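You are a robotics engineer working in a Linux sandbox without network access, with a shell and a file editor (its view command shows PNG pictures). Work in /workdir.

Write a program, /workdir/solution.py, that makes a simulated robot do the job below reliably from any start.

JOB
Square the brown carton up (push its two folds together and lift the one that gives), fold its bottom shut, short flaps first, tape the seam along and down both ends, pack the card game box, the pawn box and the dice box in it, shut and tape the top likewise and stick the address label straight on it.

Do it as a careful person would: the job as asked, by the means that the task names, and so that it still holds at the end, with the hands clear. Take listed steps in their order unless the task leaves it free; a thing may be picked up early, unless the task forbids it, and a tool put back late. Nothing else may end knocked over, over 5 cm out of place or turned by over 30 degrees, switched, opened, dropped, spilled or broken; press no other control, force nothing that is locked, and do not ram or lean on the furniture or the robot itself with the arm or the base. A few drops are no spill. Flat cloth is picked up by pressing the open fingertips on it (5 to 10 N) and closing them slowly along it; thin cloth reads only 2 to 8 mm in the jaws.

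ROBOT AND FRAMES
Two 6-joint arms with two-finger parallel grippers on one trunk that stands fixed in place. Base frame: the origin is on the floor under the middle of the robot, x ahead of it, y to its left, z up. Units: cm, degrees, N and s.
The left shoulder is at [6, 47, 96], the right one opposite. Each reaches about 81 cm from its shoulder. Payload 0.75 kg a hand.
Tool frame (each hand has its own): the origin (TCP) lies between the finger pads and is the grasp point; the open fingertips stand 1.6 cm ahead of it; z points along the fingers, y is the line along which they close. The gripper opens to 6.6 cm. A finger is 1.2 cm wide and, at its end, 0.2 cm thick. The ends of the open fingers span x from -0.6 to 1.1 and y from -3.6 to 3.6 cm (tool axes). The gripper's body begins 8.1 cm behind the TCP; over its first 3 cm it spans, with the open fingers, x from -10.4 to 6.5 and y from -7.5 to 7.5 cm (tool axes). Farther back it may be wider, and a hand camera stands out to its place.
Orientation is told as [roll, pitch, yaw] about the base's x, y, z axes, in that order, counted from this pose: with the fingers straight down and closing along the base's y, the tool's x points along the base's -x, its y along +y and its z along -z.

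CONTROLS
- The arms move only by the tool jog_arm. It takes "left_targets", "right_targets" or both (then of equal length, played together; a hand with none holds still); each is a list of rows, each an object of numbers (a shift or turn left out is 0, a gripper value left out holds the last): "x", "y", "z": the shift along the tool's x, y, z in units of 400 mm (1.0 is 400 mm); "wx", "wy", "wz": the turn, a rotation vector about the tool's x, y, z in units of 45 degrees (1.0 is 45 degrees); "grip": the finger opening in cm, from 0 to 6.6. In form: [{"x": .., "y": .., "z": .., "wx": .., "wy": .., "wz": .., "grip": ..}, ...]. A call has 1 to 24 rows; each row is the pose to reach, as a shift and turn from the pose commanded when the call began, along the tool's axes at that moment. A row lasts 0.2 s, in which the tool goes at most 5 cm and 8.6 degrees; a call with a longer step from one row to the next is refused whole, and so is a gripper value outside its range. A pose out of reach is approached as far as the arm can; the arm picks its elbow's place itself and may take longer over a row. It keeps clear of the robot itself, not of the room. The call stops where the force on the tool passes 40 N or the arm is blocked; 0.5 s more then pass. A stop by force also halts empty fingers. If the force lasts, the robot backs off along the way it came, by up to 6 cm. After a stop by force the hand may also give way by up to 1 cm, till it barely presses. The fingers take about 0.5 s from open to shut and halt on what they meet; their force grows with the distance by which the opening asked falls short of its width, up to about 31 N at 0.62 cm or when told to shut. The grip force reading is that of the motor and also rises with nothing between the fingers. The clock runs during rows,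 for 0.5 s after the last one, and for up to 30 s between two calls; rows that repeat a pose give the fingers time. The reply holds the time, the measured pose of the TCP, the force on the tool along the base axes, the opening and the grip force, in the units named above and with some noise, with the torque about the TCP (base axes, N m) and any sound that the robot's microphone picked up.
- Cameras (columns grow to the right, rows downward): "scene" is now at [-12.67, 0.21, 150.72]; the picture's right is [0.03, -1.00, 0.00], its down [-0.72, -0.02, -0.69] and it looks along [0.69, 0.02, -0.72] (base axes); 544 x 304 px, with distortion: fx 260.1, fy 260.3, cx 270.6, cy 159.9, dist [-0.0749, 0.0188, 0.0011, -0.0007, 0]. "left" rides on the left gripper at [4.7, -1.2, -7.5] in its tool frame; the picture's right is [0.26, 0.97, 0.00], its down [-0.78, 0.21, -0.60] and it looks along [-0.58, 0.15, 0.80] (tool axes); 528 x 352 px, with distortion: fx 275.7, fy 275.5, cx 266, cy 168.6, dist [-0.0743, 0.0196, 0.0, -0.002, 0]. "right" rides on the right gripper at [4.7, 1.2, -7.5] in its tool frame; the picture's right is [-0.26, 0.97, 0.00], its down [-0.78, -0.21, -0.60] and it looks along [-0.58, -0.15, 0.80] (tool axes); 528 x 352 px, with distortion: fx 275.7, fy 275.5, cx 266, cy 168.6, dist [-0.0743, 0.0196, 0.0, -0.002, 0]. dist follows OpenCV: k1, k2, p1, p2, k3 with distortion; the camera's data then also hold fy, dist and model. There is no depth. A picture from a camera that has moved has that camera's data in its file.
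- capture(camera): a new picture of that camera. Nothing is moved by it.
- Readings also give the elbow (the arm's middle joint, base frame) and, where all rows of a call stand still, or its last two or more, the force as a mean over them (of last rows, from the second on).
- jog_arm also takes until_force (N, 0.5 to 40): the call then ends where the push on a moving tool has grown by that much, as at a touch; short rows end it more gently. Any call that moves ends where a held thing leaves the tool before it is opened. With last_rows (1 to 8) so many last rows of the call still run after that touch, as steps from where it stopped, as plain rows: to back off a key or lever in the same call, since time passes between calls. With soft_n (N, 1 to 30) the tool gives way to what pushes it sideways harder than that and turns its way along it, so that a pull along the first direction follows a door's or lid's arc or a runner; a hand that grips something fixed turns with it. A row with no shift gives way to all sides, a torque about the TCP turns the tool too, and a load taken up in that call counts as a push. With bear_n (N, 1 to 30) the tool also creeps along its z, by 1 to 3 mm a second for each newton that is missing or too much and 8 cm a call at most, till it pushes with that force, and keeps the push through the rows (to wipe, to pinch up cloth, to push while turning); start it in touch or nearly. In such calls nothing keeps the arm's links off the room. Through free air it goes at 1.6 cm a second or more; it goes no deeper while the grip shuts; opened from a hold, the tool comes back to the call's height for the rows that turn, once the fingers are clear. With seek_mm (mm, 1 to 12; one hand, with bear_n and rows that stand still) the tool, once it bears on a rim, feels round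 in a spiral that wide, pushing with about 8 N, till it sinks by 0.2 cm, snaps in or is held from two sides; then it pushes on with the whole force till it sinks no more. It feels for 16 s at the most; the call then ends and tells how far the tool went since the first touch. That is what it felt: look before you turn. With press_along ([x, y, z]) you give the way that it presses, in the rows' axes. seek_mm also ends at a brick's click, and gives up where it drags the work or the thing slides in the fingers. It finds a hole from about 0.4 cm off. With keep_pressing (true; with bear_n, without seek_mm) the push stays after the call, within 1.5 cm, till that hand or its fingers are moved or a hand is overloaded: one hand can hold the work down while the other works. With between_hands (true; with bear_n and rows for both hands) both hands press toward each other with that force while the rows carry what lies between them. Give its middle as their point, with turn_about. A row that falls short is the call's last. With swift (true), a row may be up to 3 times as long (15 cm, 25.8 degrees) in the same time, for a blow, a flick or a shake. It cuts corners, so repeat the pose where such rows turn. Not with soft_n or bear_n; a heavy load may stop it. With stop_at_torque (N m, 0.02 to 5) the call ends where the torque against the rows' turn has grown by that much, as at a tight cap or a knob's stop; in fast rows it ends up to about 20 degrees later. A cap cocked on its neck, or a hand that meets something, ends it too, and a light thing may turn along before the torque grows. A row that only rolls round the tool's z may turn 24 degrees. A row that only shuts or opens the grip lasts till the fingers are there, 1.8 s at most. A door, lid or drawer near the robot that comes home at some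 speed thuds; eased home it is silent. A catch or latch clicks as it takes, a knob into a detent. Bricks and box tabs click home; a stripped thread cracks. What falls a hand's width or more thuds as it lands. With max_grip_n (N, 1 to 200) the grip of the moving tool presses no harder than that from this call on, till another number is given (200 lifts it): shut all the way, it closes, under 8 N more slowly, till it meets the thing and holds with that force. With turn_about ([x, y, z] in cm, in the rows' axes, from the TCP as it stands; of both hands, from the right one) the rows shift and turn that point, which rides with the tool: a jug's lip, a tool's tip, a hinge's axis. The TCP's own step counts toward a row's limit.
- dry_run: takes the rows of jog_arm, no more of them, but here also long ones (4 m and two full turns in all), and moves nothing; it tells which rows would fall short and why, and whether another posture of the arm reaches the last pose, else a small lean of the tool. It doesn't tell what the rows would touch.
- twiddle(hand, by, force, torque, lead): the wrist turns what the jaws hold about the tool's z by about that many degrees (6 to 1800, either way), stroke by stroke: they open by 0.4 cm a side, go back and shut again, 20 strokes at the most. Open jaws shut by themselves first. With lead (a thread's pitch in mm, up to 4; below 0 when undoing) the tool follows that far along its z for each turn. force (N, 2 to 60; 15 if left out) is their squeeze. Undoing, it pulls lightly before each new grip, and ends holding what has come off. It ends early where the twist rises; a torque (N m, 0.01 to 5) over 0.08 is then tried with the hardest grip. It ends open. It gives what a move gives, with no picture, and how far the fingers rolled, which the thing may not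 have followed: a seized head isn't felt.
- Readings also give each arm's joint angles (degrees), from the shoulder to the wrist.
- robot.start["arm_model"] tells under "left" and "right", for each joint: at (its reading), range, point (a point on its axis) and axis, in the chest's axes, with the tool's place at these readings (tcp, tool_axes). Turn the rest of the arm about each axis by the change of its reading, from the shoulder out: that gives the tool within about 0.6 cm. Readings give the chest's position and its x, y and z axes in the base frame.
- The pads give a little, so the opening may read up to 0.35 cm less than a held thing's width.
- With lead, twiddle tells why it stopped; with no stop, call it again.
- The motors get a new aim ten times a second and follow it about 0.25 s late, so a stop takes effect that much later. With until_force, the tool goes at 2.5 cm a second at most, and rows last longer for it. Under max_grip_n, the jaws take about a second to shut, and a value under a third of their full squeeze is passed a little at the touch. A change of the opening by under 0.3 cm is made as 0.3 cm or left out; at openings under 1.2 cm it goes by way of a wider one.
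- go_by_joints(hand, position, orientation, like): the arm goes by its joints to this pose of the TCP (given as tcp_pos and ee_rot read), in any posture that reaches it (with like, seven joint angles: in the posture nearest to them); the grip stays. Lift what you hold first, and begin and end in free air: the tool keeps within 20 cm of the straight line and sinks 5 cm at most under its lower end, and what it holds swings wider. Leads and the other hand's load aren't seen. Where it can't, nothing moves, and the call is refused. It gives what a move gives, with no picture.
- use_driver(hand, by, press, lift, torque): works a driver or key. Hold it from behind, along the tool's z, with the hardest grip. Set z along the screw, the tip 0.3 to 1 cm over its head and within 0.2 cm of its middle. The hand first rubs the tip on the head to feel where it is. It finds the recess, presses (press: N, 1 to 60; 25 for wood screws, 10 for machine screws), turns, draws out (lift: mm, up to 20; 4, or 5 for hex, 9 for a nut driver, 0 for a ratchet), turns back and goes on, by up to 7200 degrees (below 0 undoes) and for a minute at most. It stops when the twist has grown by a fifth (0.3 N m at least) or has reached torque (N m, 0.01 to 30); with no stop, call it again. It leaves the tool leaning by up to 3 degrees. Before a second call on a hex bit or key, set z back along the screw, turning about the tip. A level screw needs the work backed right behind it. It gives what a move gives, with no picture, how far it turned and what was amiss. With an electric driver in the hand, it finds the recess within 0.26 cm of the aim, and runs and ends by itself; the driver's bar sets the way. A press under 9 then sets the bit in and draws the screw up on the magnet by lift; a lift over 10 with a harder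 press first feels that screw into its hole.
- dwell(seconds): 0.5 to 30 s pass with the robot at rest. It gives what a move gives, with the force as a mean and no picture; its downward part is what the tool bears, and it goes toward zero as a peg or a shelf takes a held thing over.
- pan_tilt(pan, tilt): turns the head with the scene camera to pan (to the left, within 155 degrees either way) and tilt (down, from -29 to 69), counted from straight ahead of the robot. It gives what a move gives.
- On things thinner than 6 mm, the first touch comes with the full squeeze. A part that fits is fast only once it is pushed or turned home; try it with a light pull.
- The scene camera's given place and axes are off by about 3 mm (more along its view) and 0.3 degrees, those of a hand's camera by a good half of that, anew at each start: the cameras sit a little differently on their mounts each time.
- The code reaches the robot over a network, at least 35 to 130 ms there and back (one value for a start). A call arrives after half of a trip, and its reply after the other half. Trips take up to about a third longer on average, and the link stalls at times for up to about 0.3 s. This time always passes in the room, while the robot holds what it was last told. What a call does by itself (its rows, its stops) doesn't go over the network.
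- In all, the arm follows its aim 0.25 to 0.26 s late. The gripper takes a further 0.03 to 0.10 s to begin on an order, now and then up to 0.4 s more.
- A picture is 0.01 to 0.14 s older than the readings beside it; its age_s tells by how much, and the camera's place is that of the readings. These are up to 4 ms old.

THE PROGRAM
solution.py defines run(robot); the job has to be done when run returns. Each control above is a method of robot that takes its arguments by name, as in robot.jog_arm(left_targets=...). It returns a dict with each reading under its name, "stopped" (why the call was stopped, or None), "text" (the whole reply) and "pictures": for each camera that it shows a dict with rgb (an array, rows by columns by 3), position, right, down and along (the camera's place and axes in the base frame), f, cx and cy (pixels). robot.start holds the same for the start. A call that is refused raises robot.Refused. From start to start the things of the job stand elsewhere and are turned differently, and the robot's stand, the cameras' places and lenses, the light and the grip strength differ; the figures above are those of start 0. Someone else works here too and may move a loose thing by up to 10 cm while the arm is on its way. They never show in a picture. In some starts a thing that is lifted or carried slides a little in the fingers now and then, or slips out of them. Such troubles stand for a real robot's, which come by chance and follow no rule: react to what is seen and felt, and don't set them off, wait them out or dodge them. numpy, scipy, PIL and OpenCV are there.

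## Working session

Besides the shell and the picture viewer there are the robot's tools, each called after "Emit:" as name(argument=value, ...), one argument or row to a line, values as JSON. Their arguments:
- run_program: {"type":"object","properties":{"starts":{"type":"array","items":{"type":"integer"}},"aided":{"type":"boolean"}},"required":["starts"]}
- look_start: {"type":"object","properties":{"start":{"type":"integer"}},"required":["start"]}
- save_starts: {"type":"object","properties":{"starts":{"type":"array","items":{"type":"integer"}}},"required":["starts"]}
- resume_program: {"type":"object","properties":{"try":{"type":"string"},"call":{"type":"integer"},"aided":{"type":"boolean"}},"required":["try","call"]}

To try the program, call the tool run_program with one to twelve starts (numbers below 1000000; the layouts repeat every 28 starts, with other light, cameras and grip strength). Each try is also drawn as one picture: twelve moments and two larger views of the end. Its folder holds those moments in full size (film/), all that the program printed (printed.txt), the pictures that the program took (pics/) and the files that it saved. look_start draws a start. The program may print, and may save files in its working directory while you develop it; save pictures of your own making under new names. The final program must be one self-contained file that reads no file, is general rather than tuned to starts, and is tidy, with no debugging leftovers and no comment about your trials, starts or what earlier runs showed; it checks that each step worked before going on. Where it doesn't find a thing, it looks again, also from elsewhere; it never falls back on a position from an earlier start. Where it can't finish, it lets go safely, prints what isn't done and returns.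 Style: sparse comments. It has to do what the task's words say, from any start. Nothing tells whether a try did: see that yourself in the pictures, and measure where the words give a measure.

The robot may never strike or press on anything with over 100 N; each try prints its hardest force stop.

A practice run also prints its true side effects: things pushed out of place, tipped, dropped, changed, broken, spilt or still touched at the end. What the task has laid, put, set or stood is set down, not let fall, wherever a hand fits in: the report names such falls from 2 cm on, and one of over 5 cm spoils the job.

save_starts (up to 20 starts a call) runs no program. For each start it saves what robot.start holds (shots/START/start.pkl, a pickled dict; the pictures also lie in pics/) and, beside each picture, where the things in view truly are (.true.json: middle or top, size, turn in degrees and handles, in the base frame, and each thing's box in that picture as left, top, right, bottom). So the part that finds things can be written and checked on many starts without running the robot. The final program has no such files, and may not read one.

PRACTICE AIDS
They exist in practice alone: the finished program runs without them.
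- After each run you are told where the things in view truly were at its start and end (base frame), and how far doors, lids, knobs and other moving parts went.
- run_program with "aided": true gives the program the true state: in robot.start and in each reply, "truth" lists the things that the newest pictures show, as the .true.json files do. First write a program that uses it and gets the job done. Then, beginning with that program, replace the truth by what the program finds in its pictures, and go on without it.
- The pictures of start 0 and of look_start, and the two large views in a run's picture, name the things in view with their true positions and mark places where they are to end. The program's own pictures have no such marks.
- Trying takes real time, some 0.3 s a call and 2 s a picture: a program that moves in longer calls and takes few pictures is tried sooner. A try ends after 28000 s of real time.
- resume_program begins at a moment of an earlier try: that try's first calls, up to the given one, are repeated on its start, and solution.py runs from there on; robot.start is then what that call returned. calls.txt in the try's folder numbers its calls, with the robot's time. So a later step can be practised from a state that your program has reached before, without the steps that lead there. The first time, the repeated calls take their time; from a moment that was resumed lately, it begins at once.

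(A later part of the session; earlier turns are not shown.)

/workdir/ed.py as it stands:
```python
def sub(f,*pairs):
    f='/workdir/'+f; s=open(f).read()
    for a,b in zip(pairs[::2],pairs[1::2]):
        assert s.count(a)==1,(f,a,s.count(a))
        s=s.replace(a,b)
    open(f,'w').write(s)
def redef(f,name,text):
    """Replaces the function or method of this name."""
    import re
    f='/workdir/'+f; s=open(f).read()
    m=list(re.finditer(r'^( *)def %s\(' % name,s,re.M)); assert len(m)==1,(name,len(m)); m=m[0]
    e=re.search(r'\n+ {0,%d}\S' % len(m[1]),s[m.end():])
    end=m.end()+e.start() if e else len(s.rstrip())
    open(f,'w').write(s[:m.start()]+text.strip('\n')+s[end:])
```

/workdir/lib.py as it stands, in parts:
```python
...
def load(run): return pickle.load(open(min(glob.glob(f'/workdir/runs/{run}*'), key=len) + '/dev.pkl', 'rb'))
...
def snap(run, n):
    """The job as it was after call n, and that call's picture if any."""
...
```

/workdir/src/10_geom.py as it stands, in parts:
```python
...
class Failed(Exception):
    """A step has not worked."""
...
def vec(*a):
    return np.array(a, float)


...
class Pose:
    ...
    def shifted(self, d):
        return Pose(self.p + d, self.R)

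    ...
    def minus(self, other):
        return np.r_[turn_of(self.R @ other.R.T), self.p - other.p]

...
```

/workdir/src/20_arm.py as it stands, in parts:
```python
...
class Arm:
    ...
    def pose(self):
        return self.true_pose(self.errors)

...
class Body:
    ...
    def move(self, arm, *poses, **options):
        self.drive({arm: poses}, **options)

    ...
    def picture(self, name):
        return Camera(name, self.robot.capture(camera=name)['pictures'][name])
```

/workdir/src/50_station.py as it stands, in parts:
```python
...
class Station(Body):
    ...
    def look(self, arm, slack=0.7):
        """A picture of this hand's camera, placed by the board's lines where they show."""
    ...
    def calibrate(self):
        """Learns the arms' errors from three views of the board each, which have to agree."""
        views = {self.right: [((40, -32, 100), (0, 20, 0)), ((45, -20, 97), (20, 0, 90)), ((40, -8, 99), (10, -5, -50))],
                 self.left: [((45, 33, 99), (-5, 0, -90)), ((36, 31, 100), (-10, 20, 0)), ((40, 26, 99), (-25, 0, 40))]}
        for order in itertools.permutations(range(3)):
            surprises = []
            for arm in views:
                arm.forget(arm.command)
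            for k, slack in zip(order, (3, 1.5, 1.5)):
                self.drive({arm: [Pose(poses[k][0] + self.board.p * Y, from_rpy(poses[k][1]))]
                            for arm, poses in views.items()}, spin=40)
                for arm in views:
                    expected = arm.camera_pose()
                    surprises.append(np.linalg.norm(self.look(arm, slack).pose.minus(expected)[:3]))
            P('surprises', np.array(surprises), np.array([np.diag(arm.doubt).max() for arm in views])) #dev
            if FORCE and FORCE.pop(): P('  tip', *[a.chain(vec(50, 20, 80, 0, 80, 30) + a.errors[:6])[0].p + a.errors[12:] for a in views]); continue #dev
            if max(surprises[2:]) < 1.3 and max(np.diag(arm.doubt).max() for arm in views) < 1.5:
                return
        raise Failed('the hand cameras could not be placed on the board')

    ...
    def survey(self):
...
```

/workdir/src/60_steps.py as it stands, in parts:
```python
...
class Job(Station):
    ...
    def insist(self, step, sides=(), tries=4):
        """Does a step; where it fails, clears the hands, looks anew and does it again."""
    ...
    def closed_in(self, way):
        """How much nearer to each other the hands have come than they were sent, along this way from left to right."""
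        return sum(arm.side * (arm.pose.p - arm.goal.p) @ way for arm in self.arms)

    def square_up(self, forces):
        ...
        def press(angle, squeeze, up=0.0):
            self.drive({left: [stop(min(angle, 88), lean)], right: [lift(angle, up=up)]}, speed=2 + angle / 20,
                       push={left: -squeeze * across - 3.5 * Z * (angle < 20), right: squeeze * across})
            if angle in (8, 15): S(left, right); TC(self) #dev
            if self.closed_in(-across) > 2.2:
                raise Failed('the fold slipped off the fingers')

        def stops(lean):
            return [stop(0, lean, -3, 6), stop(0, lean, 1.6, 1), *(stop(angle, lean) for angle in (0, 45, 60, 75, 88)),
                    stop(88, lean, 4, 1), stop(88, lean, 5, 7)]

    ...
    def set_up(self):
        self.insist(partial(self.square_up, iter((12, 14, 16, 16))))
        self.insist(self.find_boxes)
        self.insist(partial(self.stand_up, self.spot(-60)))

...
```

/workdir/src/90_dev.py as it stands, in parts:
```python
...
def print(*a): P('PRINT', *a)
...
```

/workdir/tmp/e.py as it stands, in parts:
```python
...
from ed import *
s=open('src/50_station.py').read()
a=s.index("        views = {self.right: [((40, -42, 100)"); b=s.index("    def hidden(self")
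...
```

```bash
cd /workdir && python3 - <<'E'
from ed import *
sub('src/60_steps.py',
'''                raise Failed('the fold slipped off the fingers')
''','''                raise Failed('the fold slipped off the fingers')
            if angle == 30 and self.closed_in(-across) < -0.25:
                press(first, force)
                raise Failed('the carton has come up flat')
''',
"self.insist(partial(self.square_up, iter((12, 14, 16, 16))))","self.insist(partial(self.square_up, itertools.cycle((12, 14, 16))), tries=6)")
sub('src/50_station.py',"self.look(arm, slack).pose.minus(expected)[:3]))","self.look(arm, slack).pose.minus(expected)))")
E
sed -n 200,640p src/60_steps.py
```

```text
            # A flap that is folded already is pressed down first, or the other would push the carton away.
            angles = np.maximum(angle, np.where(rest > 35, 80, rest))
            self.drive({arm: [hand(arm, angles[side])] for arm, side in sides.items()}, speed=4, firm=True,
                       push={arm: push(arm, angles[side]) for arm, side in sides.items()})
            if angle in (50,): TC(self) #dev
            if angle == 35:
                self.carton = Carton(carton.pose, 90, (*angles, *carton.flaps[2:]), carton.sealed)
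                if abs(self.watch_carton(slack=3).angle - 90) > 25:
                    raise Failed('the carton is giving way sideways')
        self.drive({arm: [hand(arm, 90), hand(arm, 70), hand(arm, 70, 3, 3)] for arm in sides}, speed=6)
        self.carton.flaps[:2] = 60
        if min(self.see_carton(ENDS).flaps[:2]) < 35:
            raise Failed('a short flap is still up')

    def crease(self, side):
        """Squeezes a short flap against its wall until it stays below the rim."""
        self.swivel(self.spot(-60), 2.2)
        arm, carton = self.right, self.carton
        middle, _, slant, normal = carton.wall(side)

        def hand(up):
            return carton.rim @ tip(middle - 1.7 * normal + 2 * slant + up * Z, pointing(180 - carton.angle, 76))

        self.reach(arm, hand(9.5), [hand(-4.1)], grip=6.6)
        self.watch_carton()
        self.move(arm, hand(-4.1), speed=7)
        self.grip(arm, 2.0)
        self.take(self.robot.dwell(seconds=10))
        P('crease', arm.opening, arm.squeeze) #dev
        if arm.squeeze < 0.8:
            raise Failed('the fingers missed a short flap')
        self.grip(arm, 6.6)
        self.move(arm, hand(9.5), speed=10)
        carton.flaps[side] = 94
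        self.see_carton()

    def fold_long_flaps(self):
        """Folds both at once with the shut fingers; the left hand then holds them down."""
        self.swivel(self.spot(-32), 1 if max(self.carton.flaps[2:]) < 20 else 3.5)
        sides, rest = dict(zip(self.arms, LONG_SIDES)), dict(zip(self.arms, self.carton.flaps[2:]))
        first = min(0, *rest.values())

        def folded(arm, angle):
            """A flap that starts farther down keeps its lead, so that both push back alike."""
            return np.clip(angle + rest[arm] - min(rest.values()), rest[arm] - 15, 90)

        def hand(arm, angle, off=0.0, up=0.0):
            hinge, along, normal = self.carton.flap(sides[arm], folded(arm, angle))
            hinge[0] = -1.5 - arm.side * np.interp(angle, (50, 90), (0, 2))
            touch = hinge + along * lever(angle) + normal * (CARD + off) + up * Z
            return self.carton.pose @ tip(touch, aim(heading(-50, 45) if arm is self.left else heading(90, 48), Y))

        def push(arm, angle):
            forces = (0, 2.4, 5.7, 7.2, 7.2) if arm is self.left else (0, 2.2, 4.5, 5.6, 6.5)
            force = np.interp(angle - min(rest.values()), (0, 8, 20, 35, 90), forces)
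            return -force * self.carton.pose.R @ self.carton.flap(sides[arm], folded(arm, angle))[2]

        for arm in (self.right, self.left):
            self.reach(arm, hand(arm, first, 3, 4), [hand(arm, angle) for angle in (0, 35, 70, 90)], grip=0)
        self.watch_carton()
        self.drive({arm: [hand(arm, first, 2.5, 1), hand(arm, first, 1)] for arm in self.arms}, speed=8)
        for angle in (8, 20, 35, 50, 70, 90):
            # A hand that falls behind has to catch up, or it would push the carton away.
            for _ in range(3):
                self.drive({arm: [hand(arm, angle)] for arm in self.arms}, speed=4, firm=True,
                           push={arm: push(arm, angle) for arm in self.arms})
                ROLL.append(f'{angle}:{self.closed_in(-self.carton.pose.R @ Y):.1f}') #dev
                if angle > 50 or self.closed_in(-self.carton.pose.R @ Y) > -0.8:
                    break
            if angle == 90: P('  lag', *ROLL); ROLL.clear() #dev
            self.carton.flaps[2:] = [max(rest[arm], folded(arm, angle)) for arm in self.arms]
            if angle == 35 and max(rest.values()) < 35:
                self.carton = self.watch_carton(LONG_SIDES, slack=4)
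                if min(self.carton.flaps[2:]) < 15:
                    raise Jammed('a long flap is stuck against a short one')
        self.carton = self.watch_carton(slack=3)
        # One finger stays on the left flap while the other comes down on the right one.
        for axes, force in ((aim(heading(-50, 45), Y), 6.5), (pointing(-45, 45), 12)):
            self.hold(self.carton.rim @ tip((-3, 2.6, 0.2), axes, (0.55, 3.3, 1.6)), force, grip=6.6)
        self.move(self.right, self.right.goal.shifted(self.carton.pose.R @ vec(0, -4, 5)), speed=8)
        S(self.left) #dev
        if (self.see_carton(LONG_SIDES, [self.right]).flaps[2:] < (40, 64)).any():
            raise Failed('a long flap has sprung up')
        self.carton.flaps[2:] = 90

    def hold(self, pose, force=12, **options):
        self.move(self.left, pose, speed=5, push={self.left: -force * Z}, **options)

    def tidy_gun(self):
        """Where the gun has got out of its place, draws it back there with its nose trailing."""
        arm = self.right

        def way():
            gun = self.things['tape gun'].pose
            grips = [gun_grip(0) @ Pose(R=turn(Z * roll)) for roll in (0, 180)]
            grips = [grip.turned(Y * lean, grip @ (1.6 * Z)) for grip in grips for lean in (0, -25, 25)]
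            guns = [gun.shifted(8 * Z), gun, *(gun.toward(self.gun_home, t).shifted(Z) for t in np.linspace(0, 1, 5)),
                    self.gun_home, self.gun_home.shifted(8 * Z)]
            return min(([pose @ grip for pose in guns] for grip in grips),
                       key=lambda poses: self.effort(arm, poses, 'tape gun') + 60 * poses[0].R[2, 2])

        self.find('tape gun', [arm])
        away = self.gun_home.inv() @ self.things['tape gun'].pose
        if abs(away.yaw) < 14 and np.linalg.norm(away @ GUN_PIVOT - GUN_PIVOT) < 3.5:
            return
        poses = way()
        self.lookout(arm, poses[1].p, poses)
        self.confirm(arm, 'tape gun')
        poses = way()
        self.reach(arm, poses[0], poses[1:], grip=5.5)
        self.lower(arm, 'tape gun', poses[1])
        self.seize(arm, 'tape gun', 1.7, 3.2, 12)
        self.move(arm, *poses[2:-1], speed=6)
        self.release(arm, 5.5)
        self.note('tape gun', self.gun_home)
        self.move(arm, poses[-1], speed=8)
        self.find('tape gun', [arm])

    def take_gun(self):
        """Grips the handle lightly, lets the gun swing down in the fingers and then holds it fast."""
        arm = self.right

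        def way(twist, nearer):
            gun = self.things['tape gun'].pose
            askew, eased = gun.turned(Z * twist, gun @ GUN_PIVOT), gun.turned(Z * twist) @ Pose(-nearer * X)
            poses = [tipped(askew, 0), tipped(askew, 3)] + [tipped(eased, angle) for angle in np.linspace(5, GUN_TILT, 6)]
            return [poses[0].shifted(8 * Z), *poses, poses[-1].shifted(6 * Z - 2 * X)]

        def easiest():
            """At the end of the wrist's roll or of the arm's reach, the gun is first turned or drawn nearer a little."""
            best = min(itertools.product(range(-12, 13, 4), range(0, 10, 3)),
                       key=lambda easing: arm.best_track(way(*easing))[1] + 2 * abs(easing[0]) + easing[1])
            P('gun', best) #dev
            return way(*best)

        self.tidy_gun()
        poses = easiest()
        self.reach(arm, poses[0], poses[1:], grip=6.6)
        self.gun_taken = self.confirm(arm, 'tape gun')
        self.gun_way = easiest()
        self.reach(arm, self.gun_way[0], self.gun_way[1:])
        self.move(arm, self.gun_way[1].shifted(4.5 * Z), speed=8, grip=5.5)
        self.settle(arm)
        self.confirm(arm, 'tape gun', close=True)
        self.lower(arm, 'tape gun', self.gun_way[1])
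        self.seize(arm, 'tape gun', 1.7, 3.2, 12)
        del self.things['tape gun']
        arm.load = (0.2, GUN_GRIP.inv() @ vec(-15, 4.5, 0))
        self.move(arm, *self.gun_way[2:-1], speed=6)
        self.grip(arm, 0)
        arm.load, arm.cargo = (0.35, GUN_GRIP.inv() @ vec(-12, 4.5, 0)), GUN_GRIP.inv() @ GUN_OUTLINE
        self.move(arm, self.gun_way[-1], speed=8)
        aside = np.r_[-14, arm.goal_joints[1:]]
        self.way_back = [np.r_[aside[:5], -65], aside, arm.goal_joints]
        self.glide(arm, aside, self.way_back[0])

    def return_gun(self):
        arm = self.right
        self.glide(arm, *self.way_back)
        self.move(arm, self.gun_way[-2].shifted(0.2 * Z), speed=6)
        arm.load, arm.cargo = (0.2, GUN_GRIP.inv() @ vec(-15, 4.5, 0)), np.zeros((0, 3))
        self.grip(arm, 0, 12)
        self.move(arm, *self.gun_way[-3:0:-1], speed=6)
        self.release(arm, 5.5)
        self.note('tape gun', self.gun_taken)
        self.move(arm, arm.goal.shifted(9 * Z), speed=8)

    def lay_tape(self, strip):
        def make_way():
            beside = strip.top @ tip((0, 6.4, 0.2), pointing(-60, 38), (0.55, 0, 1.6))
            self.move(self.left, self.left.goal.shifted(2 * Z), beside.shifted(2 * Z), grip=4, speed=10)
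            self.hold(beside)

        self.move(self.right, strip.top @ gun_at(16, -3, 90, -14) @ GUN_GRIP, speed=12)
        strip.aside -= 0.3
        strip.hover('far', -4.1, 2.4, speed=10)
        strip.run('far', (-4.1, -1.2))
        strip.aside += 0.3
        strip.go(13.8, 2.8, 88)
        strip.hover('top', 8.8, 1.3)
        strip.run('top', (8.8, 6.0, 3.2, 0.6, -2.0, -4.5, -7.0, -9.6), make_way)
        strip.go(-13.8, 3.2, 26, speed=8)
        strip.aside += 0.4
        strip.hover('near', -0.9, 1.0)
        strip.run('near', (-0.9, -3.3))
        self.heard('snap')
        strip.go(-16.5, -2, 26, speed=8)
        for z in (4, 8, 12):
            strip.go(-18, z, 45, speed=8)
            if self.heard('snap'):
                break

    def tape(self):
        strip, trail = Strip(self, self.carton.rim), self.right.trail.copy()
        try:
            self.lay_tape(strip)
        finally:
            strip.leave()
            self.right.trail = trail
            self.move(self.left, self.left.goal.shifted(4 * Z), speed=8)
            GT(self) #dev
            try:
                if self.right.held:
                    self.return_gun()
            except Failed as trouble:
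                print(trouble)
                self.let_go()

    def seal(self):
        try:
            self.fold_long_flaps()
        except Jammed:
            self.let_go()
            if max(self.see_carton(LONG_SIDES).flaps[2:]) < 20:
                for side in ENDS:
                    self.crease(side)
            self.fold_long_flaps()
        try:
            self.take_gun()
            if not self.gun_seated():
                self.return_gun()
                self.take_gun()
        except Failed:
            self.move(self.left, self.left.goal.shifted(5 * Z), speed=8)
            raise
        GT(self) #dev
        self.tape()
        if self.see_carton([list(LONG_SIDES)]).flaps[RIGHT_SIDE] < 67:
            raise Failed('the tape does not hold the flaps')
        self.carton.flaps[2:] = 90

    def flip(self):
        """Turns the carton over between both hands, whose open fingers straddle two opposite edges."""
        was, depth = self.carton, 2.3
        if was.sealed:
            return
        corner = was.wall(NEAR_END)[0] + was.wall(LEFT_SIDE)[0] + heading(-45) * (3.3 - CARD * 2 ** 0.5)
        axis, (x, y), low = unit(-corner), self.spot(30, -16).p[:2], TABLE + HIGH / 2 + CARD + depth
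        start = was.pose.shifted(-depth * Z)
        stages = [(0, start), (0, start.shifted(3 * Z))]
        stages += [(t, flat_pose(x, y, -40 - 8 * t, TABLE + 21 - 3 * t)) for t in np.linspace(0, 1, 13)]
        stages += [(1, flat_pose(x, y, -48, low + up)) for up in (2, 0)]

        def hand(arm, stage, off=0.0, up=0.0):
            t, frame = stage
            dip = 20 * cosd(180 * t) - 17 if arm is self.left else 33 * cosd(180 * t) + 3
            inward = heading(-45) * arm.side
            touch = arm.side * corner - inward * (off + 0.55 * abs(sind(dip)))
            frame = frame.turned(frame.R @ axis * 180 * t).shifted(up * Z)
            return frame @ tip(touch, aim(inward * cosd(dip) - Z * sind(dip), heading(45)))

        def carry(stages, force=7.0, off=0.0, up=0.0, speed=8):
            self.drive({arm: [hand(arm, stage, off, up) for stage in stages] for arm in self.arms}, speed, spin=25,
                       push={arm: stages[-1][1].R @ axis * force * arm.side for arm in self.arms})

        for arm in (self.right, self.left):
            self.reach(arm, hand(arm, stages[0], 5, 5), [hand(arm, stage) for stage in stages], grip=6.6)
        self.watch_carton()
        carry(stages[:1], 0, off=3.5)
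        carry(stages[:1], 0, off=0.5, speed=5)
        carry(stages[:1], speed=3)
        yaw = -48 + 2 * np.degrees(np.arctan2(axis[1], axis[0]))
        self.expect(Carton.standing(x, y, yaw, 180 - was.angle, sealed=True), was)
        for part in (stages[1:2], stages[2:6], stages[6:11], stages[11:-1]):
            carry(part)
            TC(self); P('closed in', self.closed_in(part[-1][1].R @ axis)) #dev
            if self.closed_in(part[-1][1].R @ axis) > 2.5:
                raise Failed('the carton slipped from between the hands')
        carry(stages[-1:], speed=4)
        carry(stages[-1:], 0)
        carry(stages[-1:], 0, off=4, speed=6)
        carry(stages[-1:], 0, off=6, up=5)
        if not self.see_carton().sealed:
            raise Failed('the carton has not been turned over')

    def box_grips(self, arm, name, pose, tilts=(15,), rolls=(0,), offsets=(0,)):
        """The ways, in the box's frame, in which this hand can take it there, with their cost; the best first."""
        width, height = BOXES[name][1:]
        grips, opening = [], arm.opening
        arm.opening = min(width + 1.8, 6.6)
        for way, tilt, roll, offset in itertools.product((0, 180), tilts, rolls, offsets):
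            low = max(0.3 + 0.55 * sind(tilt) + arm.opening / 2 * abs(sind(roll)), height - 2.1)
            grip = tip((offset + (height / 2 - low) * sind(tilt), 0, low), turn(X * roll) @ pointing(0, 90 - tilt))
            grip = grip.turned(Z * way, np.zeros(3))
            track, cost = arm.best_track([(pose @ grip).shifted(8 * Z), pose @ grip])
            room = -1 if track is None else self.room(arm, track, ('table', name)).min()
            if room > 0.1 and arm.stretch(pose @ grip) < MOST_STRETCH - 0.3:
                grips.append((cost / 10 + tilt / 20 + abs(roll) / 4 + abs(offset) + 3 / min(room, 3), arm, grip))
        arm.opening = opening
        return sorted(grips, key=lambda choice: choice[0])

    def pick(self, arm, name, grip):
        width, pose = BOXES[name][1], self.things[name].pose
        self.missed_at = pose.p
        self.lookout(arm, pose.p + 2 * Z, [(pose @ grip).shifted(8 * Z), pose @ grip])
        pose = self.confirm(arm, name)
        self.reach(arm, (pose @ grip).shifted(8 * Z), [pose @ grip], speed=12)
        self.move(arm, (pose @ grip).shifted(3.5 * Z), speed=10, grip=min(width + 1.8, 6.6))
        self.settle(arm, within=0.12)
        self.confirm(arm, name, close=True)
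        self.lower(arm, name, pose @ grip)
        self.seize(arm, name, width - 0.6, width + 0.6, 10)
        self.missed_at = np.inf
        arm.cargo, arm.load = Block(grip.inv(), *BOUNDS[name][1:]).points(), (0.08, np.zeros(3))
        out = self.out_from_under_label(self.things.pop(name))
        self.move(arm, *(arm.goal.shifted(shift) for shift in (3.4 * Z, 3.4 * Z + out, 8 * Z + out)), speed=10)

    def out_from_under_label(self, box):
        """The shift after which this box can be lifted past the label's free end."""
        label = self.things['label'].pose
        x, y, _ = (label.inv() @ box.points(4)).T
        return -label.R @ X * np.clip(x[np.abs(y) < 5.3] + 7.5, 0, 5).max(initial=0)

    def put(self, arm, name, pose):
        self.move(arm, pose.shifted(1.5 * Z), speed=7)
        self.move(arm, pose, speed=3)
        S(arm) #dev
        self.release(arm, min(BOXES[name][1] + 1.4, 6.6))

    def free_room(self, name, block):
        """How far this box would be from other things if it made this block; below zero where it is off the mat."""
        outline = block.points(3)
        margin = (MAT - np.abs(self.board.inv() @ outline)[:, :2]).min()
        room = min(other.distance(outline).min() for key, other in self.things.items() if key not in ('table', name))
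        return room if margin > 0 else margin

    def relay_place(self, name, arm, grip):
        """A free place on the board where this hand can put the box for the right one to take."""
        places, best = [], (np.inf, None)
        for x, y, yaw in itertools.product(range(28, 50, 3), range(-9, 13, 3), (25, 55, 85, -95, -125, -155)):
            pose = flat_pose(x, y, yaw)
            room = self.free_room(name, Block(pose, *BOUNDS[name][1:]))
            if room > 2 and np.hypot(x - 6, y + 47) < 65:
                places.append((np.hypot(x - 35, y - 2) - 2 * min(room, 5), pose))
        for _, pose in sorted(places, key=lambda place: place[0]):
            cost = self.effort(arm, [(pose @ grip).shifted(8 * Z), pose @ grip], name)
            grips = self.box_grips(self.right, name, pose) if cost < 40 else []
            if grips and cost / 10 + grips[0][0] < best[0]:
                best = (cost / 10 + grips[0][0], pose)
            if best[0] < 5:
                break
        return best[1]

    def stroke(self, name, points, dips, force=0):
        """Takes the shut fingertips through these points on a box, and looks where that has left it."""
        points = [points[0] + 6 * Z, *points, points[-1] + 6 * Z]
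        ways = [(arm, [tip(point, pointing(-arm.side * azimuth, dip)) for point in points])
                for arm in self.arms for azimuth in (10, 40, 70) for dip in dips]
        self.park(*self.arms)
        arm, poses = min(ways, key=lambda way: self.effort(*way, name))
        P('stroke', force, arm.name, to_rpy(poses[0].R)) #dev
        self.reach(arm, poses[0], poses[1:], grip=0)
        self.move(arm, poses[1], speed=5)
        self.move(arm, *poses[1:-1], speed=4, push={arm: -force * Z})
        self.move(arm, poses[-1], speed=8)
        self.missed_at = np.inf
        self.find_boxes()

    def draw_nearer(self, name):
        """Drags a box that no hand can grip toward the robot, by its top."""
        pull = 5 * unit(vec(35, 8, TABLE) - self.things[name].pose.p)
        top = self.things[name].pose.p + Z * BOXES[name][2] - unit(pull) * 0.35 * BOXES[name][1]
        self.stroke(name, [top, top + pull], (45, 60, 75), 4)

    def lay_flat(self, name):
        """Tips a box that stands on a side or an end over to where there is room; False if it lies flat."""
        box = self.stance(name)
        _, half, height = box.high
        if height == BOXES[name][2]:
            return False
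        ways = [box.pose @ Pose((0, side * half, 0), turn(Z * (90 - 90 * side))) for side in (1, -1)]
        edge = max(ways, key=lambda way: self.free_room(name, Block(way, -box.high * X, box.high[[0, 2, 1]])))
        self.things[name], touch = box, vec(0, -2 * half - 0.5, height - 0.9)
        self.stroke(name, edge @ [touch - 1.3 * Y, *(turn(-X * angle) @ touch for angle in (0, 15, 30, 50))], (75, 90))
        return True

    def relay(self, name):
        """Brings the box to where the right hand, which alone reaches into the carton, can take it well."""
        grips = [choice for arm in self.arms for choice in self.box_grips(
            arm, name, self.things[name].pose, (0, 15, 30, 42), (0, -9, 9, -17, 17), (0, -1.8, 1.8))]
        for _, arm, grip in sorted(grips, key=lambda choice: choice[0])[:6]:
            place = self.relay_place(name, arm, grip)
            if place:
                break
        else:
            self.draw_nearer(name)
            raise Failed(f'the {name} was out of reach')
        P(name, 'relay', arm.name, place.p, place.yaw, to_rpy(grip.R), grip.p) #dev
        self.park(*(other for other in self.arms if other is not arm))
        self.pick(arm, name, grip)
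        self.reach(arm, (place @ grip).shifted(8 * Z), [place @ grip])
        self.put(arm, name, place @ grip)
        self.move(arm, arm.goal.shifted(8 * Z), speed=8)
        self.note(name, place)
        self.park(self.left)

    def way_in(self, seated, roll):
        """Poses down to a rolled one in the carton. The gripper's rail barely fits, so one end goes in after the other."""
        floor, side = flat_pose(*self.carton.pose.p[:2], self.carton.pose.yaw), np.sign(roll)
        stops = [(z, 12 * side, aside * side) for z, aside in ((23, 0), (15.5, 0.7), (12.3, 0.7), (11, -0.6), (9, -0.6))]
        return [floor @ seated.turned(X * roll, seated @ (-9 * Z)).shifted(vec(0, aside, z - seated.p[2]))
                for z, roll, aside in (*stops, (seated.p[2], roll, 0))]

    def put_in(self, name):
        arm, (level, roll) = self.right, STOWAGE[name]
        self.swivel(self.spot(-90, -26))
        self.find_boxes()
        if np.linalg.norm(self.things[name].pose.p - self.missed_at) < 2 and not self.lay_flat(name):
            self.draw_nearer(name)
        grips = self.box_grips(arm, name, self.things[name].pose)
        if not grips or grips[0][0] > 6:
            self.relay(name)
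            grips = self.box_grips(arm, name, self.things[name].pose)
        if not grips:
            raise Failed(f'the right hand cannot take the {name}')
        self.pick(arm, name, grips[0][2])
        poses = arm.easiest(self.way_in(Pose(level * Z, turn(Z * yaw)) @ grips[0][2], roll) for yaw in (0, 180))
        self.enter(poses)
        DROP(self, name) #dev
        self.put(arm, name, poses[-1])
        self.move(arm, poses[-2], poses[0], speed=8)
        inside = self.shows_inside(name)
        self.see_carton()
        if not inside and self.locate(self.picture('scene'), name):
            raise Failed(f'the {name} is not in the carton')

    def enter(self, poses, **options):
        arm = self.right
        self.reach(arm, poses[0], poses[1:], **options)
        self.watch_carton(slack=0.9)
        self.move(arm, poses[1], speed=8)
        self.settle(arm, within=0.12)
        self.move(arm, *poses[2:5], speed=4)
        S(arm) #dev

    def push_aside(self):
        """Pushes the first box against a long wall with the shut fingers."""
        def sweep(yaw):
            def down(z, roll):
                return self.way_in(tip((0, 0, z), pointing(yaw, 75)), roll)
            return [*down(3.5, -20), down(0.8, -20)[-1], down(1.4, 1)[-1], down(1.25, 10)[-1], down(3.5, -3)[-1]]
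```

```bash
cd /workdir && python3 - <<'E'
from ed import *
sub('src/60_steps.py',"if angle == 30 and self.closed_in(-across) < -0.25:","if first < angle == 30 and self.closed_in(-across) < -0.25:")
E
cat exp/full.py; cat > exp/su.py <<'E'
HELP = False; PATIENCE = 9
def experiment(j):
    j.survey(); j.set_up()
E
./mk exp/su.py
```

```text
HELP = False; PATIENCE = 10
def experiment(j):
    for name, stage in j.stages().items(): stage()
    P('ALL DONE')
```

Emit:
run_program(
  starts=[301,76],
  aided=true,
)

```text
start 301: the program ran to its end; ended at 113 s after 59 calls; force stops 0; side effects: none; picture: runs/113_start301/film.png
truly, at the start (base frame, cm): brown carton middle [45.2, -17.6, 76.1], turned -91.0 degrees; card game box middle [33.6, -0.2, 77.0], turned -147.0 degrees; brown carton inside top [40.8, -17.5, 84.2], turned -91.0 degrees; pawn box middle [47.5, 6.5, 77.4], turned -8.0 degrees; dice box middle [31.3, 9.9, 76.9], turned -162.0 degrees; address label middle [56.7, 9.7, 83.4], turned -91.0 degrees; brown carton left bottom flap middle [36.5, -14.4, 76.7], turned to 0.0 degrees (shut 90.0, open 0.0); brown carton front bottom flap middle [36.1, -17.4, 76.1], turned to 0.0 degrees (shut 90.0, open 0.0); brown carton left wall middle [45.3, -14.6, 76.7], turned to 2.0 degrees (shut 90.0, open 0.0); brown carton back bottom flap middle [35.8, -33.4, 77.0], turned to 0.0 degrees (shut 90.0, open 0.0); packing board middle [47.1, -25.6, 75.4], turned -91.0 degrees; brown carton back wall middle [44.9, -33.5, 77.0], turned to 178.0 degrees (shut 90.0, open 0.0); brown carton left top flap middle [54.0, -14.7, 76.7], turned to 0.0 degrees (shut 90.0, open 0.0); brown carton front top flap middle [54.3, -17.7, 76.1],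 turned to 0.0 degrees (shut 90.0, open 0.0); brown carton back top flap middle [54.0, -33.7, 77.0], turned to 0.0 degrees (shut 90.0, open 0.0); label feeder middle [59.3, 9.7, 79.6], turned -91.0 degrees
truly, at the end (base frame, cm): brown carton middle [35.3, -56.8, 80.5], turned -74.0 degrees; card game box middle [33.6, -0.2, 77.0], turned -147.0 degrees; pawn box middle [47.5, 6.5, 77.4], turned -8.0 degrees; dice box middle [31.3, 9.9, 76.9], turned -162.0 degrees; address label middle [56.7, 9.7, 83.4], turned -91.0 degrees; brown carton back bottom flap middle [22.8, -53.4, 94.1], turned to 0.1 degrees (shut 90.0, open 0.0); brown carton back wall middle [31.4, -50.6, 95.2], turned to 85.1 degrees (shut 90.0, open 0.0); brown carton back top flap middle [40.0, -47.7, 96.2], turned to 0.0 degrees (shut 90.0, open 0.0); brown carton right bottom flap middle [28.0, -66.5, 90.8], turned to 0.0 degrees (shut 90.0, open 0.0); brown carton right wall middle [36.2, -63.7, 91.8], turned to 94.9 degrees (shut 90.0, open 0.0); brown carton left bottom flap middle [22.2, -46.3, 82.9], turned to -0.5 degrees (shut 90.0, open 0.0); brown carton left wall middle [30.5, -43.6, 83.9], turned to 94.9 degrees (shut 90.0, open 0.0); brown carton right top flap middle [44.5, -60.9, 92.8], turned to 0.1 degrees (shut 90.0, open 0.0); brown carton front bottom flap middle [26.7, -59.6, 79.6], turned to 1.0 degrees (shut 90.0, open 0.0); brown carton left top flap middle [38.7, -40.9, 84.9], turned to -0.0 degrees (shut 90.0, open 0.0); brown carton front top flap middle [43.9, -53.8, 81.7], turned to 1.4 degrees (shut 90.0, open 0.0)
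truly, parts that move: brown carton left bottom flap turns from 90 (shut) to 0 (open) degrees: 0 at the start, -0.5 to 7.4 on the way, -0.5 at the end; brown carton front bottom flap turns from 90 (shut) to 0 (open) degrees: 0 at the start, 0 to 1 on the way, 1 at the end; brown carton left wall turns from 90 (shut) to 0 (open) degrees: 2 at the start, 2 to 135 on the way, 94.9 at the end; brown carton back bottom flap turns from 90 (shut) to 0 (open) degrees: 0 at the start, 0 to 0.1 on the way, 0.1 at the end; brown carton back wall turns from 90 (shut) to 0 (open) degrees: 178 at the start, 45 to 178 on the way, 85.1 at the end; brown carton left top flap turns from 90 (shut) to 0 (open) degrees: 0 at the start, 0 to 0 on the way, -0 at the end; brown carton front top flap turns from 90 (shut) to 0 (open) degrees: 0 at the start, 0 to 2 on the way, 1.4 at the end; brown carton back top flap turns from 90 (shut) to 0 (open) degrees: 0 at the start, 0 to 0 on the way, 0 at the end

start 76: the program ran to its end; ended at 116 s after 55 calls; force stops 0; side effects: none; picture: runs/113_start76/film.png
truly, at the start (base frame, cm): brown carton middle [42.4, -11.9, 76.1], turned -91.0 degrees; card game box middle [33.2, 4.9, 77.0], turned 79.0 degrees; brown carton inside top [38.0, -11.8, 84.2], turned -91.0 degrees; pawn box middle [44.9, 19.5, 77.4], turned 17.0 degrees; dice box middle [33.2, 13.9, 76.9], turned -122.0 degrees; address label middle [54.0, 15.3, 83.4], turned -91.0 degrees; brown carton front bottom flap middle [33.3, -11.7, 76.1], turned to 0.0 degrees (shut 90.0, open 0.0); brown carton left bottom flap middle [33.7, -8.7, 76.7], turned to 0.0 degrees (shut 90.0, open 0.0); label feeder middle [56.6, 15.3, 79.6], turned -91.0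 degrees; brown carton back bottom flap middle [33.0, -27.7, 77.0], turned to 0.0 degrees (shut 90.0, open 0.0); brown carton left wall middle [42.5, -8.9, 76.7], turned to 2.0 degrees (shut 90.0, open 0.0); brown carton back wall middle [42.1, -27.9, 77.0], turned to 178.0 degrees (shut 90.0, open 0.0); packing board middle [44.3, -20.0, 75.4], turned -91.0 degrees; brown carton left top flap middle [51.2, -9.1, 76.7], turned to 0.0 degrees (shut 90.0, open 0.0); brown carton front top flap middle [51.6, -12.1, 76.1], turned to 0.0 degrees (shut 90.0, open 0.0); brown carton back top flap middle [51.2, -28.1, 77.0], turned to 0.0 degrees (shut 90.0, open 0.0)
truly, at the end (base frame, cm): brown carton middle [50.0, -10.6, 89.0], turned 120.0 degrees; card game box middle [33.2, 4.9, 77.0], turned 79.0 degrees; brown carton inside top [42.9, -14.6, 93.5], turned 120.0 degrees; pawn box middle [44.9, 19.5, 77.4], turned 17.0 degrees; dice box middle [33.2, 13.9, 76.9], turned -122.0 degrees; address label middle [54.0, 15.3, 83.4], turned -91.0 degrees; blue tape gun middle [43.0, -51.5, 78.8], turned 9.0 degrees; brown carton back bottom flap middle [35.5, -18.2, 98.2], turned to 0.3 degrees (shut 90.0, open 0.0); brown carton left bottom flap middle [48.2, -24.1, 97.8], turned to 0.0 degrees (shut 90.0, open 0.0); brown carton back wall middle [35.5, -18.2, 89.0], turned to 92.0 degrees (shut 90.0, open 0.0); brown carton left wall middle [48.2, -24.1, 89.0], turned to 88.0 degrees (shut 90.0, open 0.0)
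truly, parts that move: brown carton front bottom flap turns from 90 (shut) to 0 (open) degrees: 0 at the start, 0 to 0.6 on the way, 0.6 at the end; brown carton left bottom flap turns from 90 (shut) to 0 (open) degrees: 0 at the start, 0 to 0 on the way, 0 at the end; brown carton back bottom flap turns from 90 (shut) to 0 (open) degrees: 0 at the start, -2.4 to 0.9 on the way, 0.3 at the end; brown carton left wall turns from 90 (shut) to 0 (open) degrees: 2 at the start, 2 to 135 on the way, 88 at the end; brown carton back wall turns from 90 (shut) to 0 (open) degrees: 178 at the start, 45 to 178 on the way, 92 at the end; brown carton left top flap turns from 90 (shut) to 0 (open) degrees: 0 at the start, 0 to 0 on the way, 0 at the end; brown carton front top flap turns from 90 (shut) to 0 (open) degrees: 0 at the start, 0 to 0.5 on the way, 0.5 at the end; brown carton back top flap turns from 90 (shut) to 0 (open) degrees: 0 at the start, -0.5 to 0 on the way, -0.5 at the end
```

```bash
cd /workdir && ./lg 113_start301 | cut -c1-220; ./lg 113_start76 | sed -n 2,2p;  ./lg 113_start76 | grep -i "print\|stop"
```

```text
runs/113_start301
[15] surprises [1.57 7.67 0.79 0.7 0.3 0.32] [0.31 0.66]
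[18] see tape gun q0.94 err [0.2 -0.3] 0 
[18] see label q1.00 err [0.4 0.2] 1 
[18] see card game box q0.98 err [0 0.1] 1 
[18] see pawn box q0.97 err [0.5 0.2] -2 
[18] see dice box q0.98 err [-0 0.2] 1 
[19] see [45.2 -24.9 76.8] yaw 88.5 z [1 -0.03 0] th 3.8 [0 0 0 0] q1.00 err [-0.1 -0.1] -0.5 th+2 [0 0 0 0]
[19] shift 6 lean (15, 20)
[22] see [44.9 -24.9 77] yaw 88.3 z [1 -0.03 0] th 5.2 [0 0 0 0] q0.95 err [-0.5 -0.1] -0.8 th+3 [0 0 0 0]
[26] l tip [43.4 -5.4 76.5] miss [-0.8 0.1 0.3 0.3 -0.3 0.2] F [1.5 12.7 2.2] w 0.0
[26] r tip [42.3 -40.1 78.7] miss [0.6 -0 -0.3 0.1 0.4 -0.1] F [-1.6 -14.5 -3.3] w 6.6
[27] C [45.5 -24.6 77.5] yaw 89.3 z [1 -0.01 -0.01] th 2.1 [0 -0 0 0]
[28] l tip [43.4 -5.4 76.4] miss [-0.7 -0.1 -0.6 0.2 -0.4 0.2] F [2.7 11.1 3.3] w 0.0
[28] r tip [42.5 -39.8 80.7] miss [0.9 -0.3 -0.6 0.2 0.3 0] F [-1.2 -13.8 -2.6] w 6.6
[29] C [45.6 -24.4 78.6] yaw 89.6 z [1 -0.01 -0] th 15.8 [0 -0 0 0]
[43] see [36.4 -55.8 84.2] yaw 92.3 z [1 0.04 0] th 97.1 [0 0 0 0] q0.96 err [2 -1] -12.8 th+4 [0 0 0 -2]
[44] PRINT the right arm has no posture for the work at [17 -56 92]; trying again
[44] at stand_up reach
[49] see [36.2 -55.2 84.3] yaw 94.3 z [1 0.08 0] th 94.6 [0 0 0 0] q0.95 err [2.5 -2.3] -12.8 th-0 [0 0 0 -1]
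[49] PRINT the right arm has no posture for the work at [17 -56 92]; trying again
[49] at stand_up reach
[54] see [36.2 -55.2 84.3] yaw 94.3 z [1 0.08 0] th 94.6 [0 0 0 0] q0.95 err [2.5 -2.3] -12.8 th-0 [0 0 0 -1]
[54] PRINT the right arm has no posture for the work at [17 -56 92]; trying again
[54] at stand_up reach
[59] see [36.4 -54.9 84.3] yaw 92.4 z [1 0.04 0] th 92.5 [0 0 0 0] q0.94 err [2.7 -2] -14.7 th-2 [0 0 0 -1]
[59] Traceback (most recent call last):
@run @experiment @set_up @insist @stand_up @reach <run_path>.Failed: the right arm has no posture for the work at [17 -55 92]
[59] real time 340.97
[15] surprises [3.67 3.74 0.39 0.54 0.33 0.36] [0.3 0.63]
```

View /workdir/runs/113_start301/film.png

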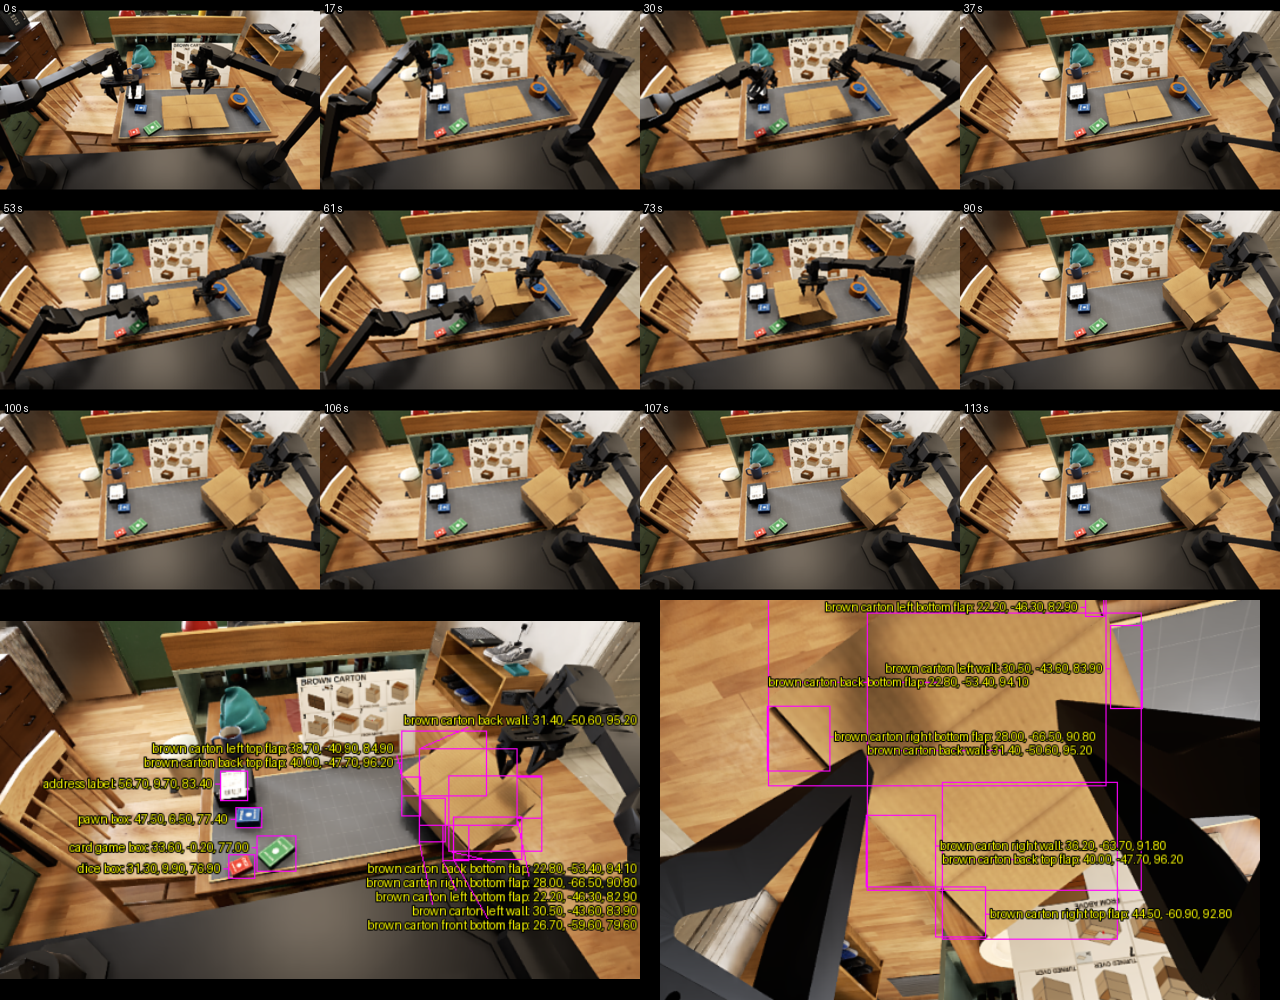

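```bash
cd /workdir && cat > tmp/q.py <<'E'
from lib import *
import sys
for run in sys.argv[1:]:
  old=load(run)
  for n in range(33,46):
    if n not in old['snaps']: continue
    j,c=snap(run,n); a=j.right
    print(n,np.round(a.pose@vec(0,3.3,1.6),1),np.round(a.goal.minus(a.pose),1),a.force,a.opening,a.squeeze)
E
python3 - 113_start301 113_start76 < tmp/q.py | sed 's/  */ /g'; sed -n 33,46p runs/113_start301/calls.txt | cut -c1-150; ./pic 2 1.3 113_start301:43 113_start301:49
```

```text
33 [ 42.7 -31. 93.1] [-0.7 1.4 -0. -0.2 -0.5 -0.9] [-0.9 -3.6 4. ] 6.6 0.1
34 [ 42.8 -27.5 93.7] [-0.9 0.8 0.7 -0.1 -0.4 -1. ] [-7.2 -6.3 14.8] 6.6 0.1
35 [ 42.6 -23.9 93.5] [-0.5 0.6 0. 0.1 -0.7 -0.6] [-3.9 -0.7 18. ] 6.56 0.0
36 [ 42.5 -23.4 93.4] [-0.5 0.3 -0.5 0.2 -1.1 -0.5] [-4.2 0.2 15.5] 6.52 0.1
37 [ 42.5 -23.4 93.4] [-0.5 0.3 -0.5 0.2 -1.2 -0.5] [-3.5 0.7 16. ] 6.52 0.0
38 [ 43.1 -16. 88.6] [ 0.1 0.5 -0.3 -0.2 0.2 -0.2] [-4.8 -6.4 13.2] 6.6 0.0
39 [ 43. -15.3 88.6] [-0.3 0.8 -0.7 -0.1 -0.6 -0.2] [ 0.9 -0.7 12.3] 6.6 0.1
40 [ 42.7 -25.8 93.2] [-0. 0.2 -0.1 0. -0.2 0. ] [ 4.8 1.6 -0.4] 6.6 0.1
41 [ 42.5 -33.8 96.7] [ 0. 0. -0.4 -0.1 -0. 0.1] [ 1.8 0.7 -3.4] 6.6 0.0
42 [ 23.9 -48.7 106.5] [ 0.4 0.6 -0.2 0.1 -0. -0.1] [ 1.9 -0.8 0.2] 6.6 0.1
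43 [ 23.9 -48.7 106.5] [ 0.4 0.6 -0.2 0.1 -0. -0.1] [ 1.9 -0.8 0.2] 6.6 0.1
44 [ 23.9 -48.7 106.5] [ 0.4 0.6 -0.2 0.1 -0. -0.1] [ 1.9 -0.8 0.2] 6.6 0.1
45 [ 23.9 -48.7 106.5] [ 0.4 0.6 -0.2 0.1 -0. -0.1] [ 1.9 -0.8 0.2] 6.6 0.1
33 [ 39.9 -25.9 92.9] [-0.9 0.3 0.6 -0.2 -0.2 -0.7] [-6.4 -6.6 12. ] 6.59 0.1
34 [ 39.9 -21.7 93.6] [-1.3 1.1 -0. -0.1 -0.8 -0.8] [-1.8 -2.6 9.7] 6.59 0.0
35 [ 39.9 -18.5 93.2] [-0.4 0.8 -0.5 -0. -0.7 -0.4] [-1.1 -0.7 14.5] 6.55 0.1
36 [ 39.9 -18.5 93.2] [-0.4 0.8 -0.5 -0. -0.7 -0.4] [-0.4 0.5 14.4] 6.55 0.1
37 [ 39.9 -18.5 93.2] [-0.4 0.8 -0.4 0. -0.7 -0.3] [ 0. 1.3 14.9] 6.55 0.0
38 [ 40. -10.4 88.3] [ 0.1 -0.1 0.2 0.2 -0. 0.1] [-6. -5.6 8.9] 6.59 0.0
39 [ 40. -10.4 88.3] [ 0.1 -0.1 0.2 0.2 -0.1 0.1] [-4.4 -5.2 8.8] 6.59 0.0
40 [ 40. -20.5 93.4] [-0.2 0.3 0. -0.1 -0.1 -0.2] [4.5 2.7 1.9] 6.59 0.0
41 [ 39.6 -28.5 96.7] [-0.1 -0. -0.1 -0. 0. 0. ] [ 1.3 -0.2 -3.3] 6.59 0.0
42 [ 24. -48.7 106.4] [ 0.1 -0.2 -0. -0. -0. 0. ] [ 0.2 0. -2.3] 6.59 0.0
43 [ 24. -48.7 106.4] [ 0.1 -0.2 -0. -0. -0. 0. ] [ 0.2 0. -2.3] 6.59 0.0
44 [ 24. -48.7 106.4] [ 0.1 -0.2 -0. -0. -0. 0. ] [ 0.2 0. -2.3] 6.59 0.0
45 [ 24.8 -17.7 89.2] [ 0.1 0. 0.2 0.1 0. -0. ] [-0.6 -1.7 1.6] 4.0 0.2
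33 62.5 s jog_arm
34 63.7 s jog_arm
35 65.2 s jog_arm
36 66.4 s jog_arm
37 70.4 s jog_arm
38 73.0 s jog_arm
39 81.6 s dwell
40 83.8 s jog_arm
41 88.0 s jog_arm
42 90.0 s jog_arm
43 90.0 s capture
44 93.2 s capture
45 93.8 s capture
46 97.4 s jog_arm
```

View /workdir/tmp/m.png

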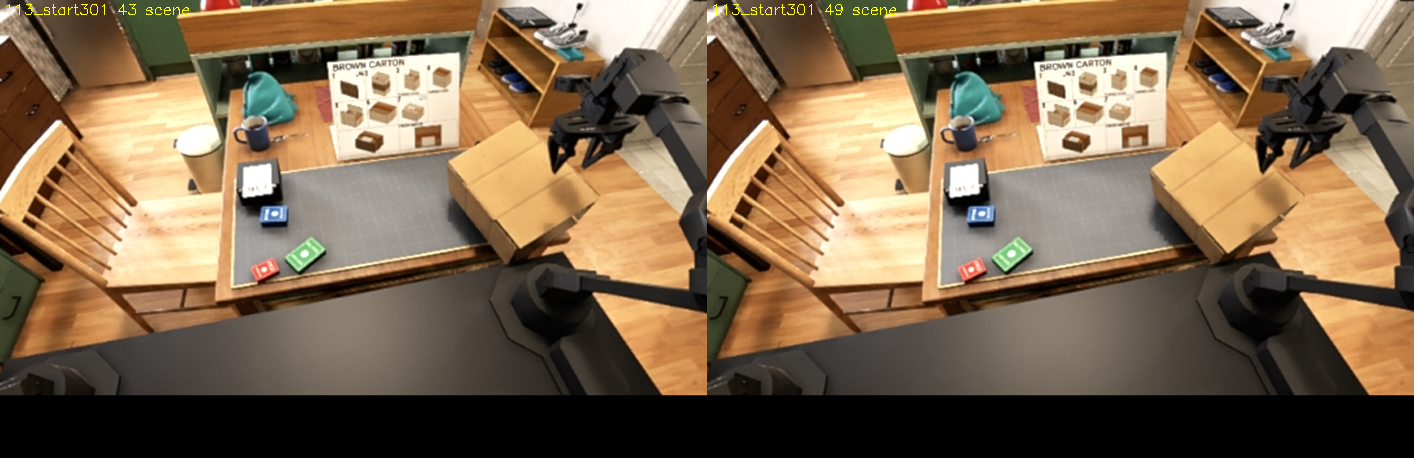

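```bash
cd /workdir && cat > exp/x.py <<'E'
HELP = False; PATIENCE = 9
def experiment(j):
    r = j.right
    def shot():
        j.picture('right'); TC(j); S(r)
    shot()
    p0 = r.goal
    for dy, dz in ((-2.8, 0), (-5.5, -0.5), (-7.9, 3.4), (-8, 7)):
        j.move(r, p0.shifted(vec(0, dy, dz)), speed=3); shot()
E
NODRY=1 ./mk exp/x.py 113_start301 40
```

```text
(no output)
```

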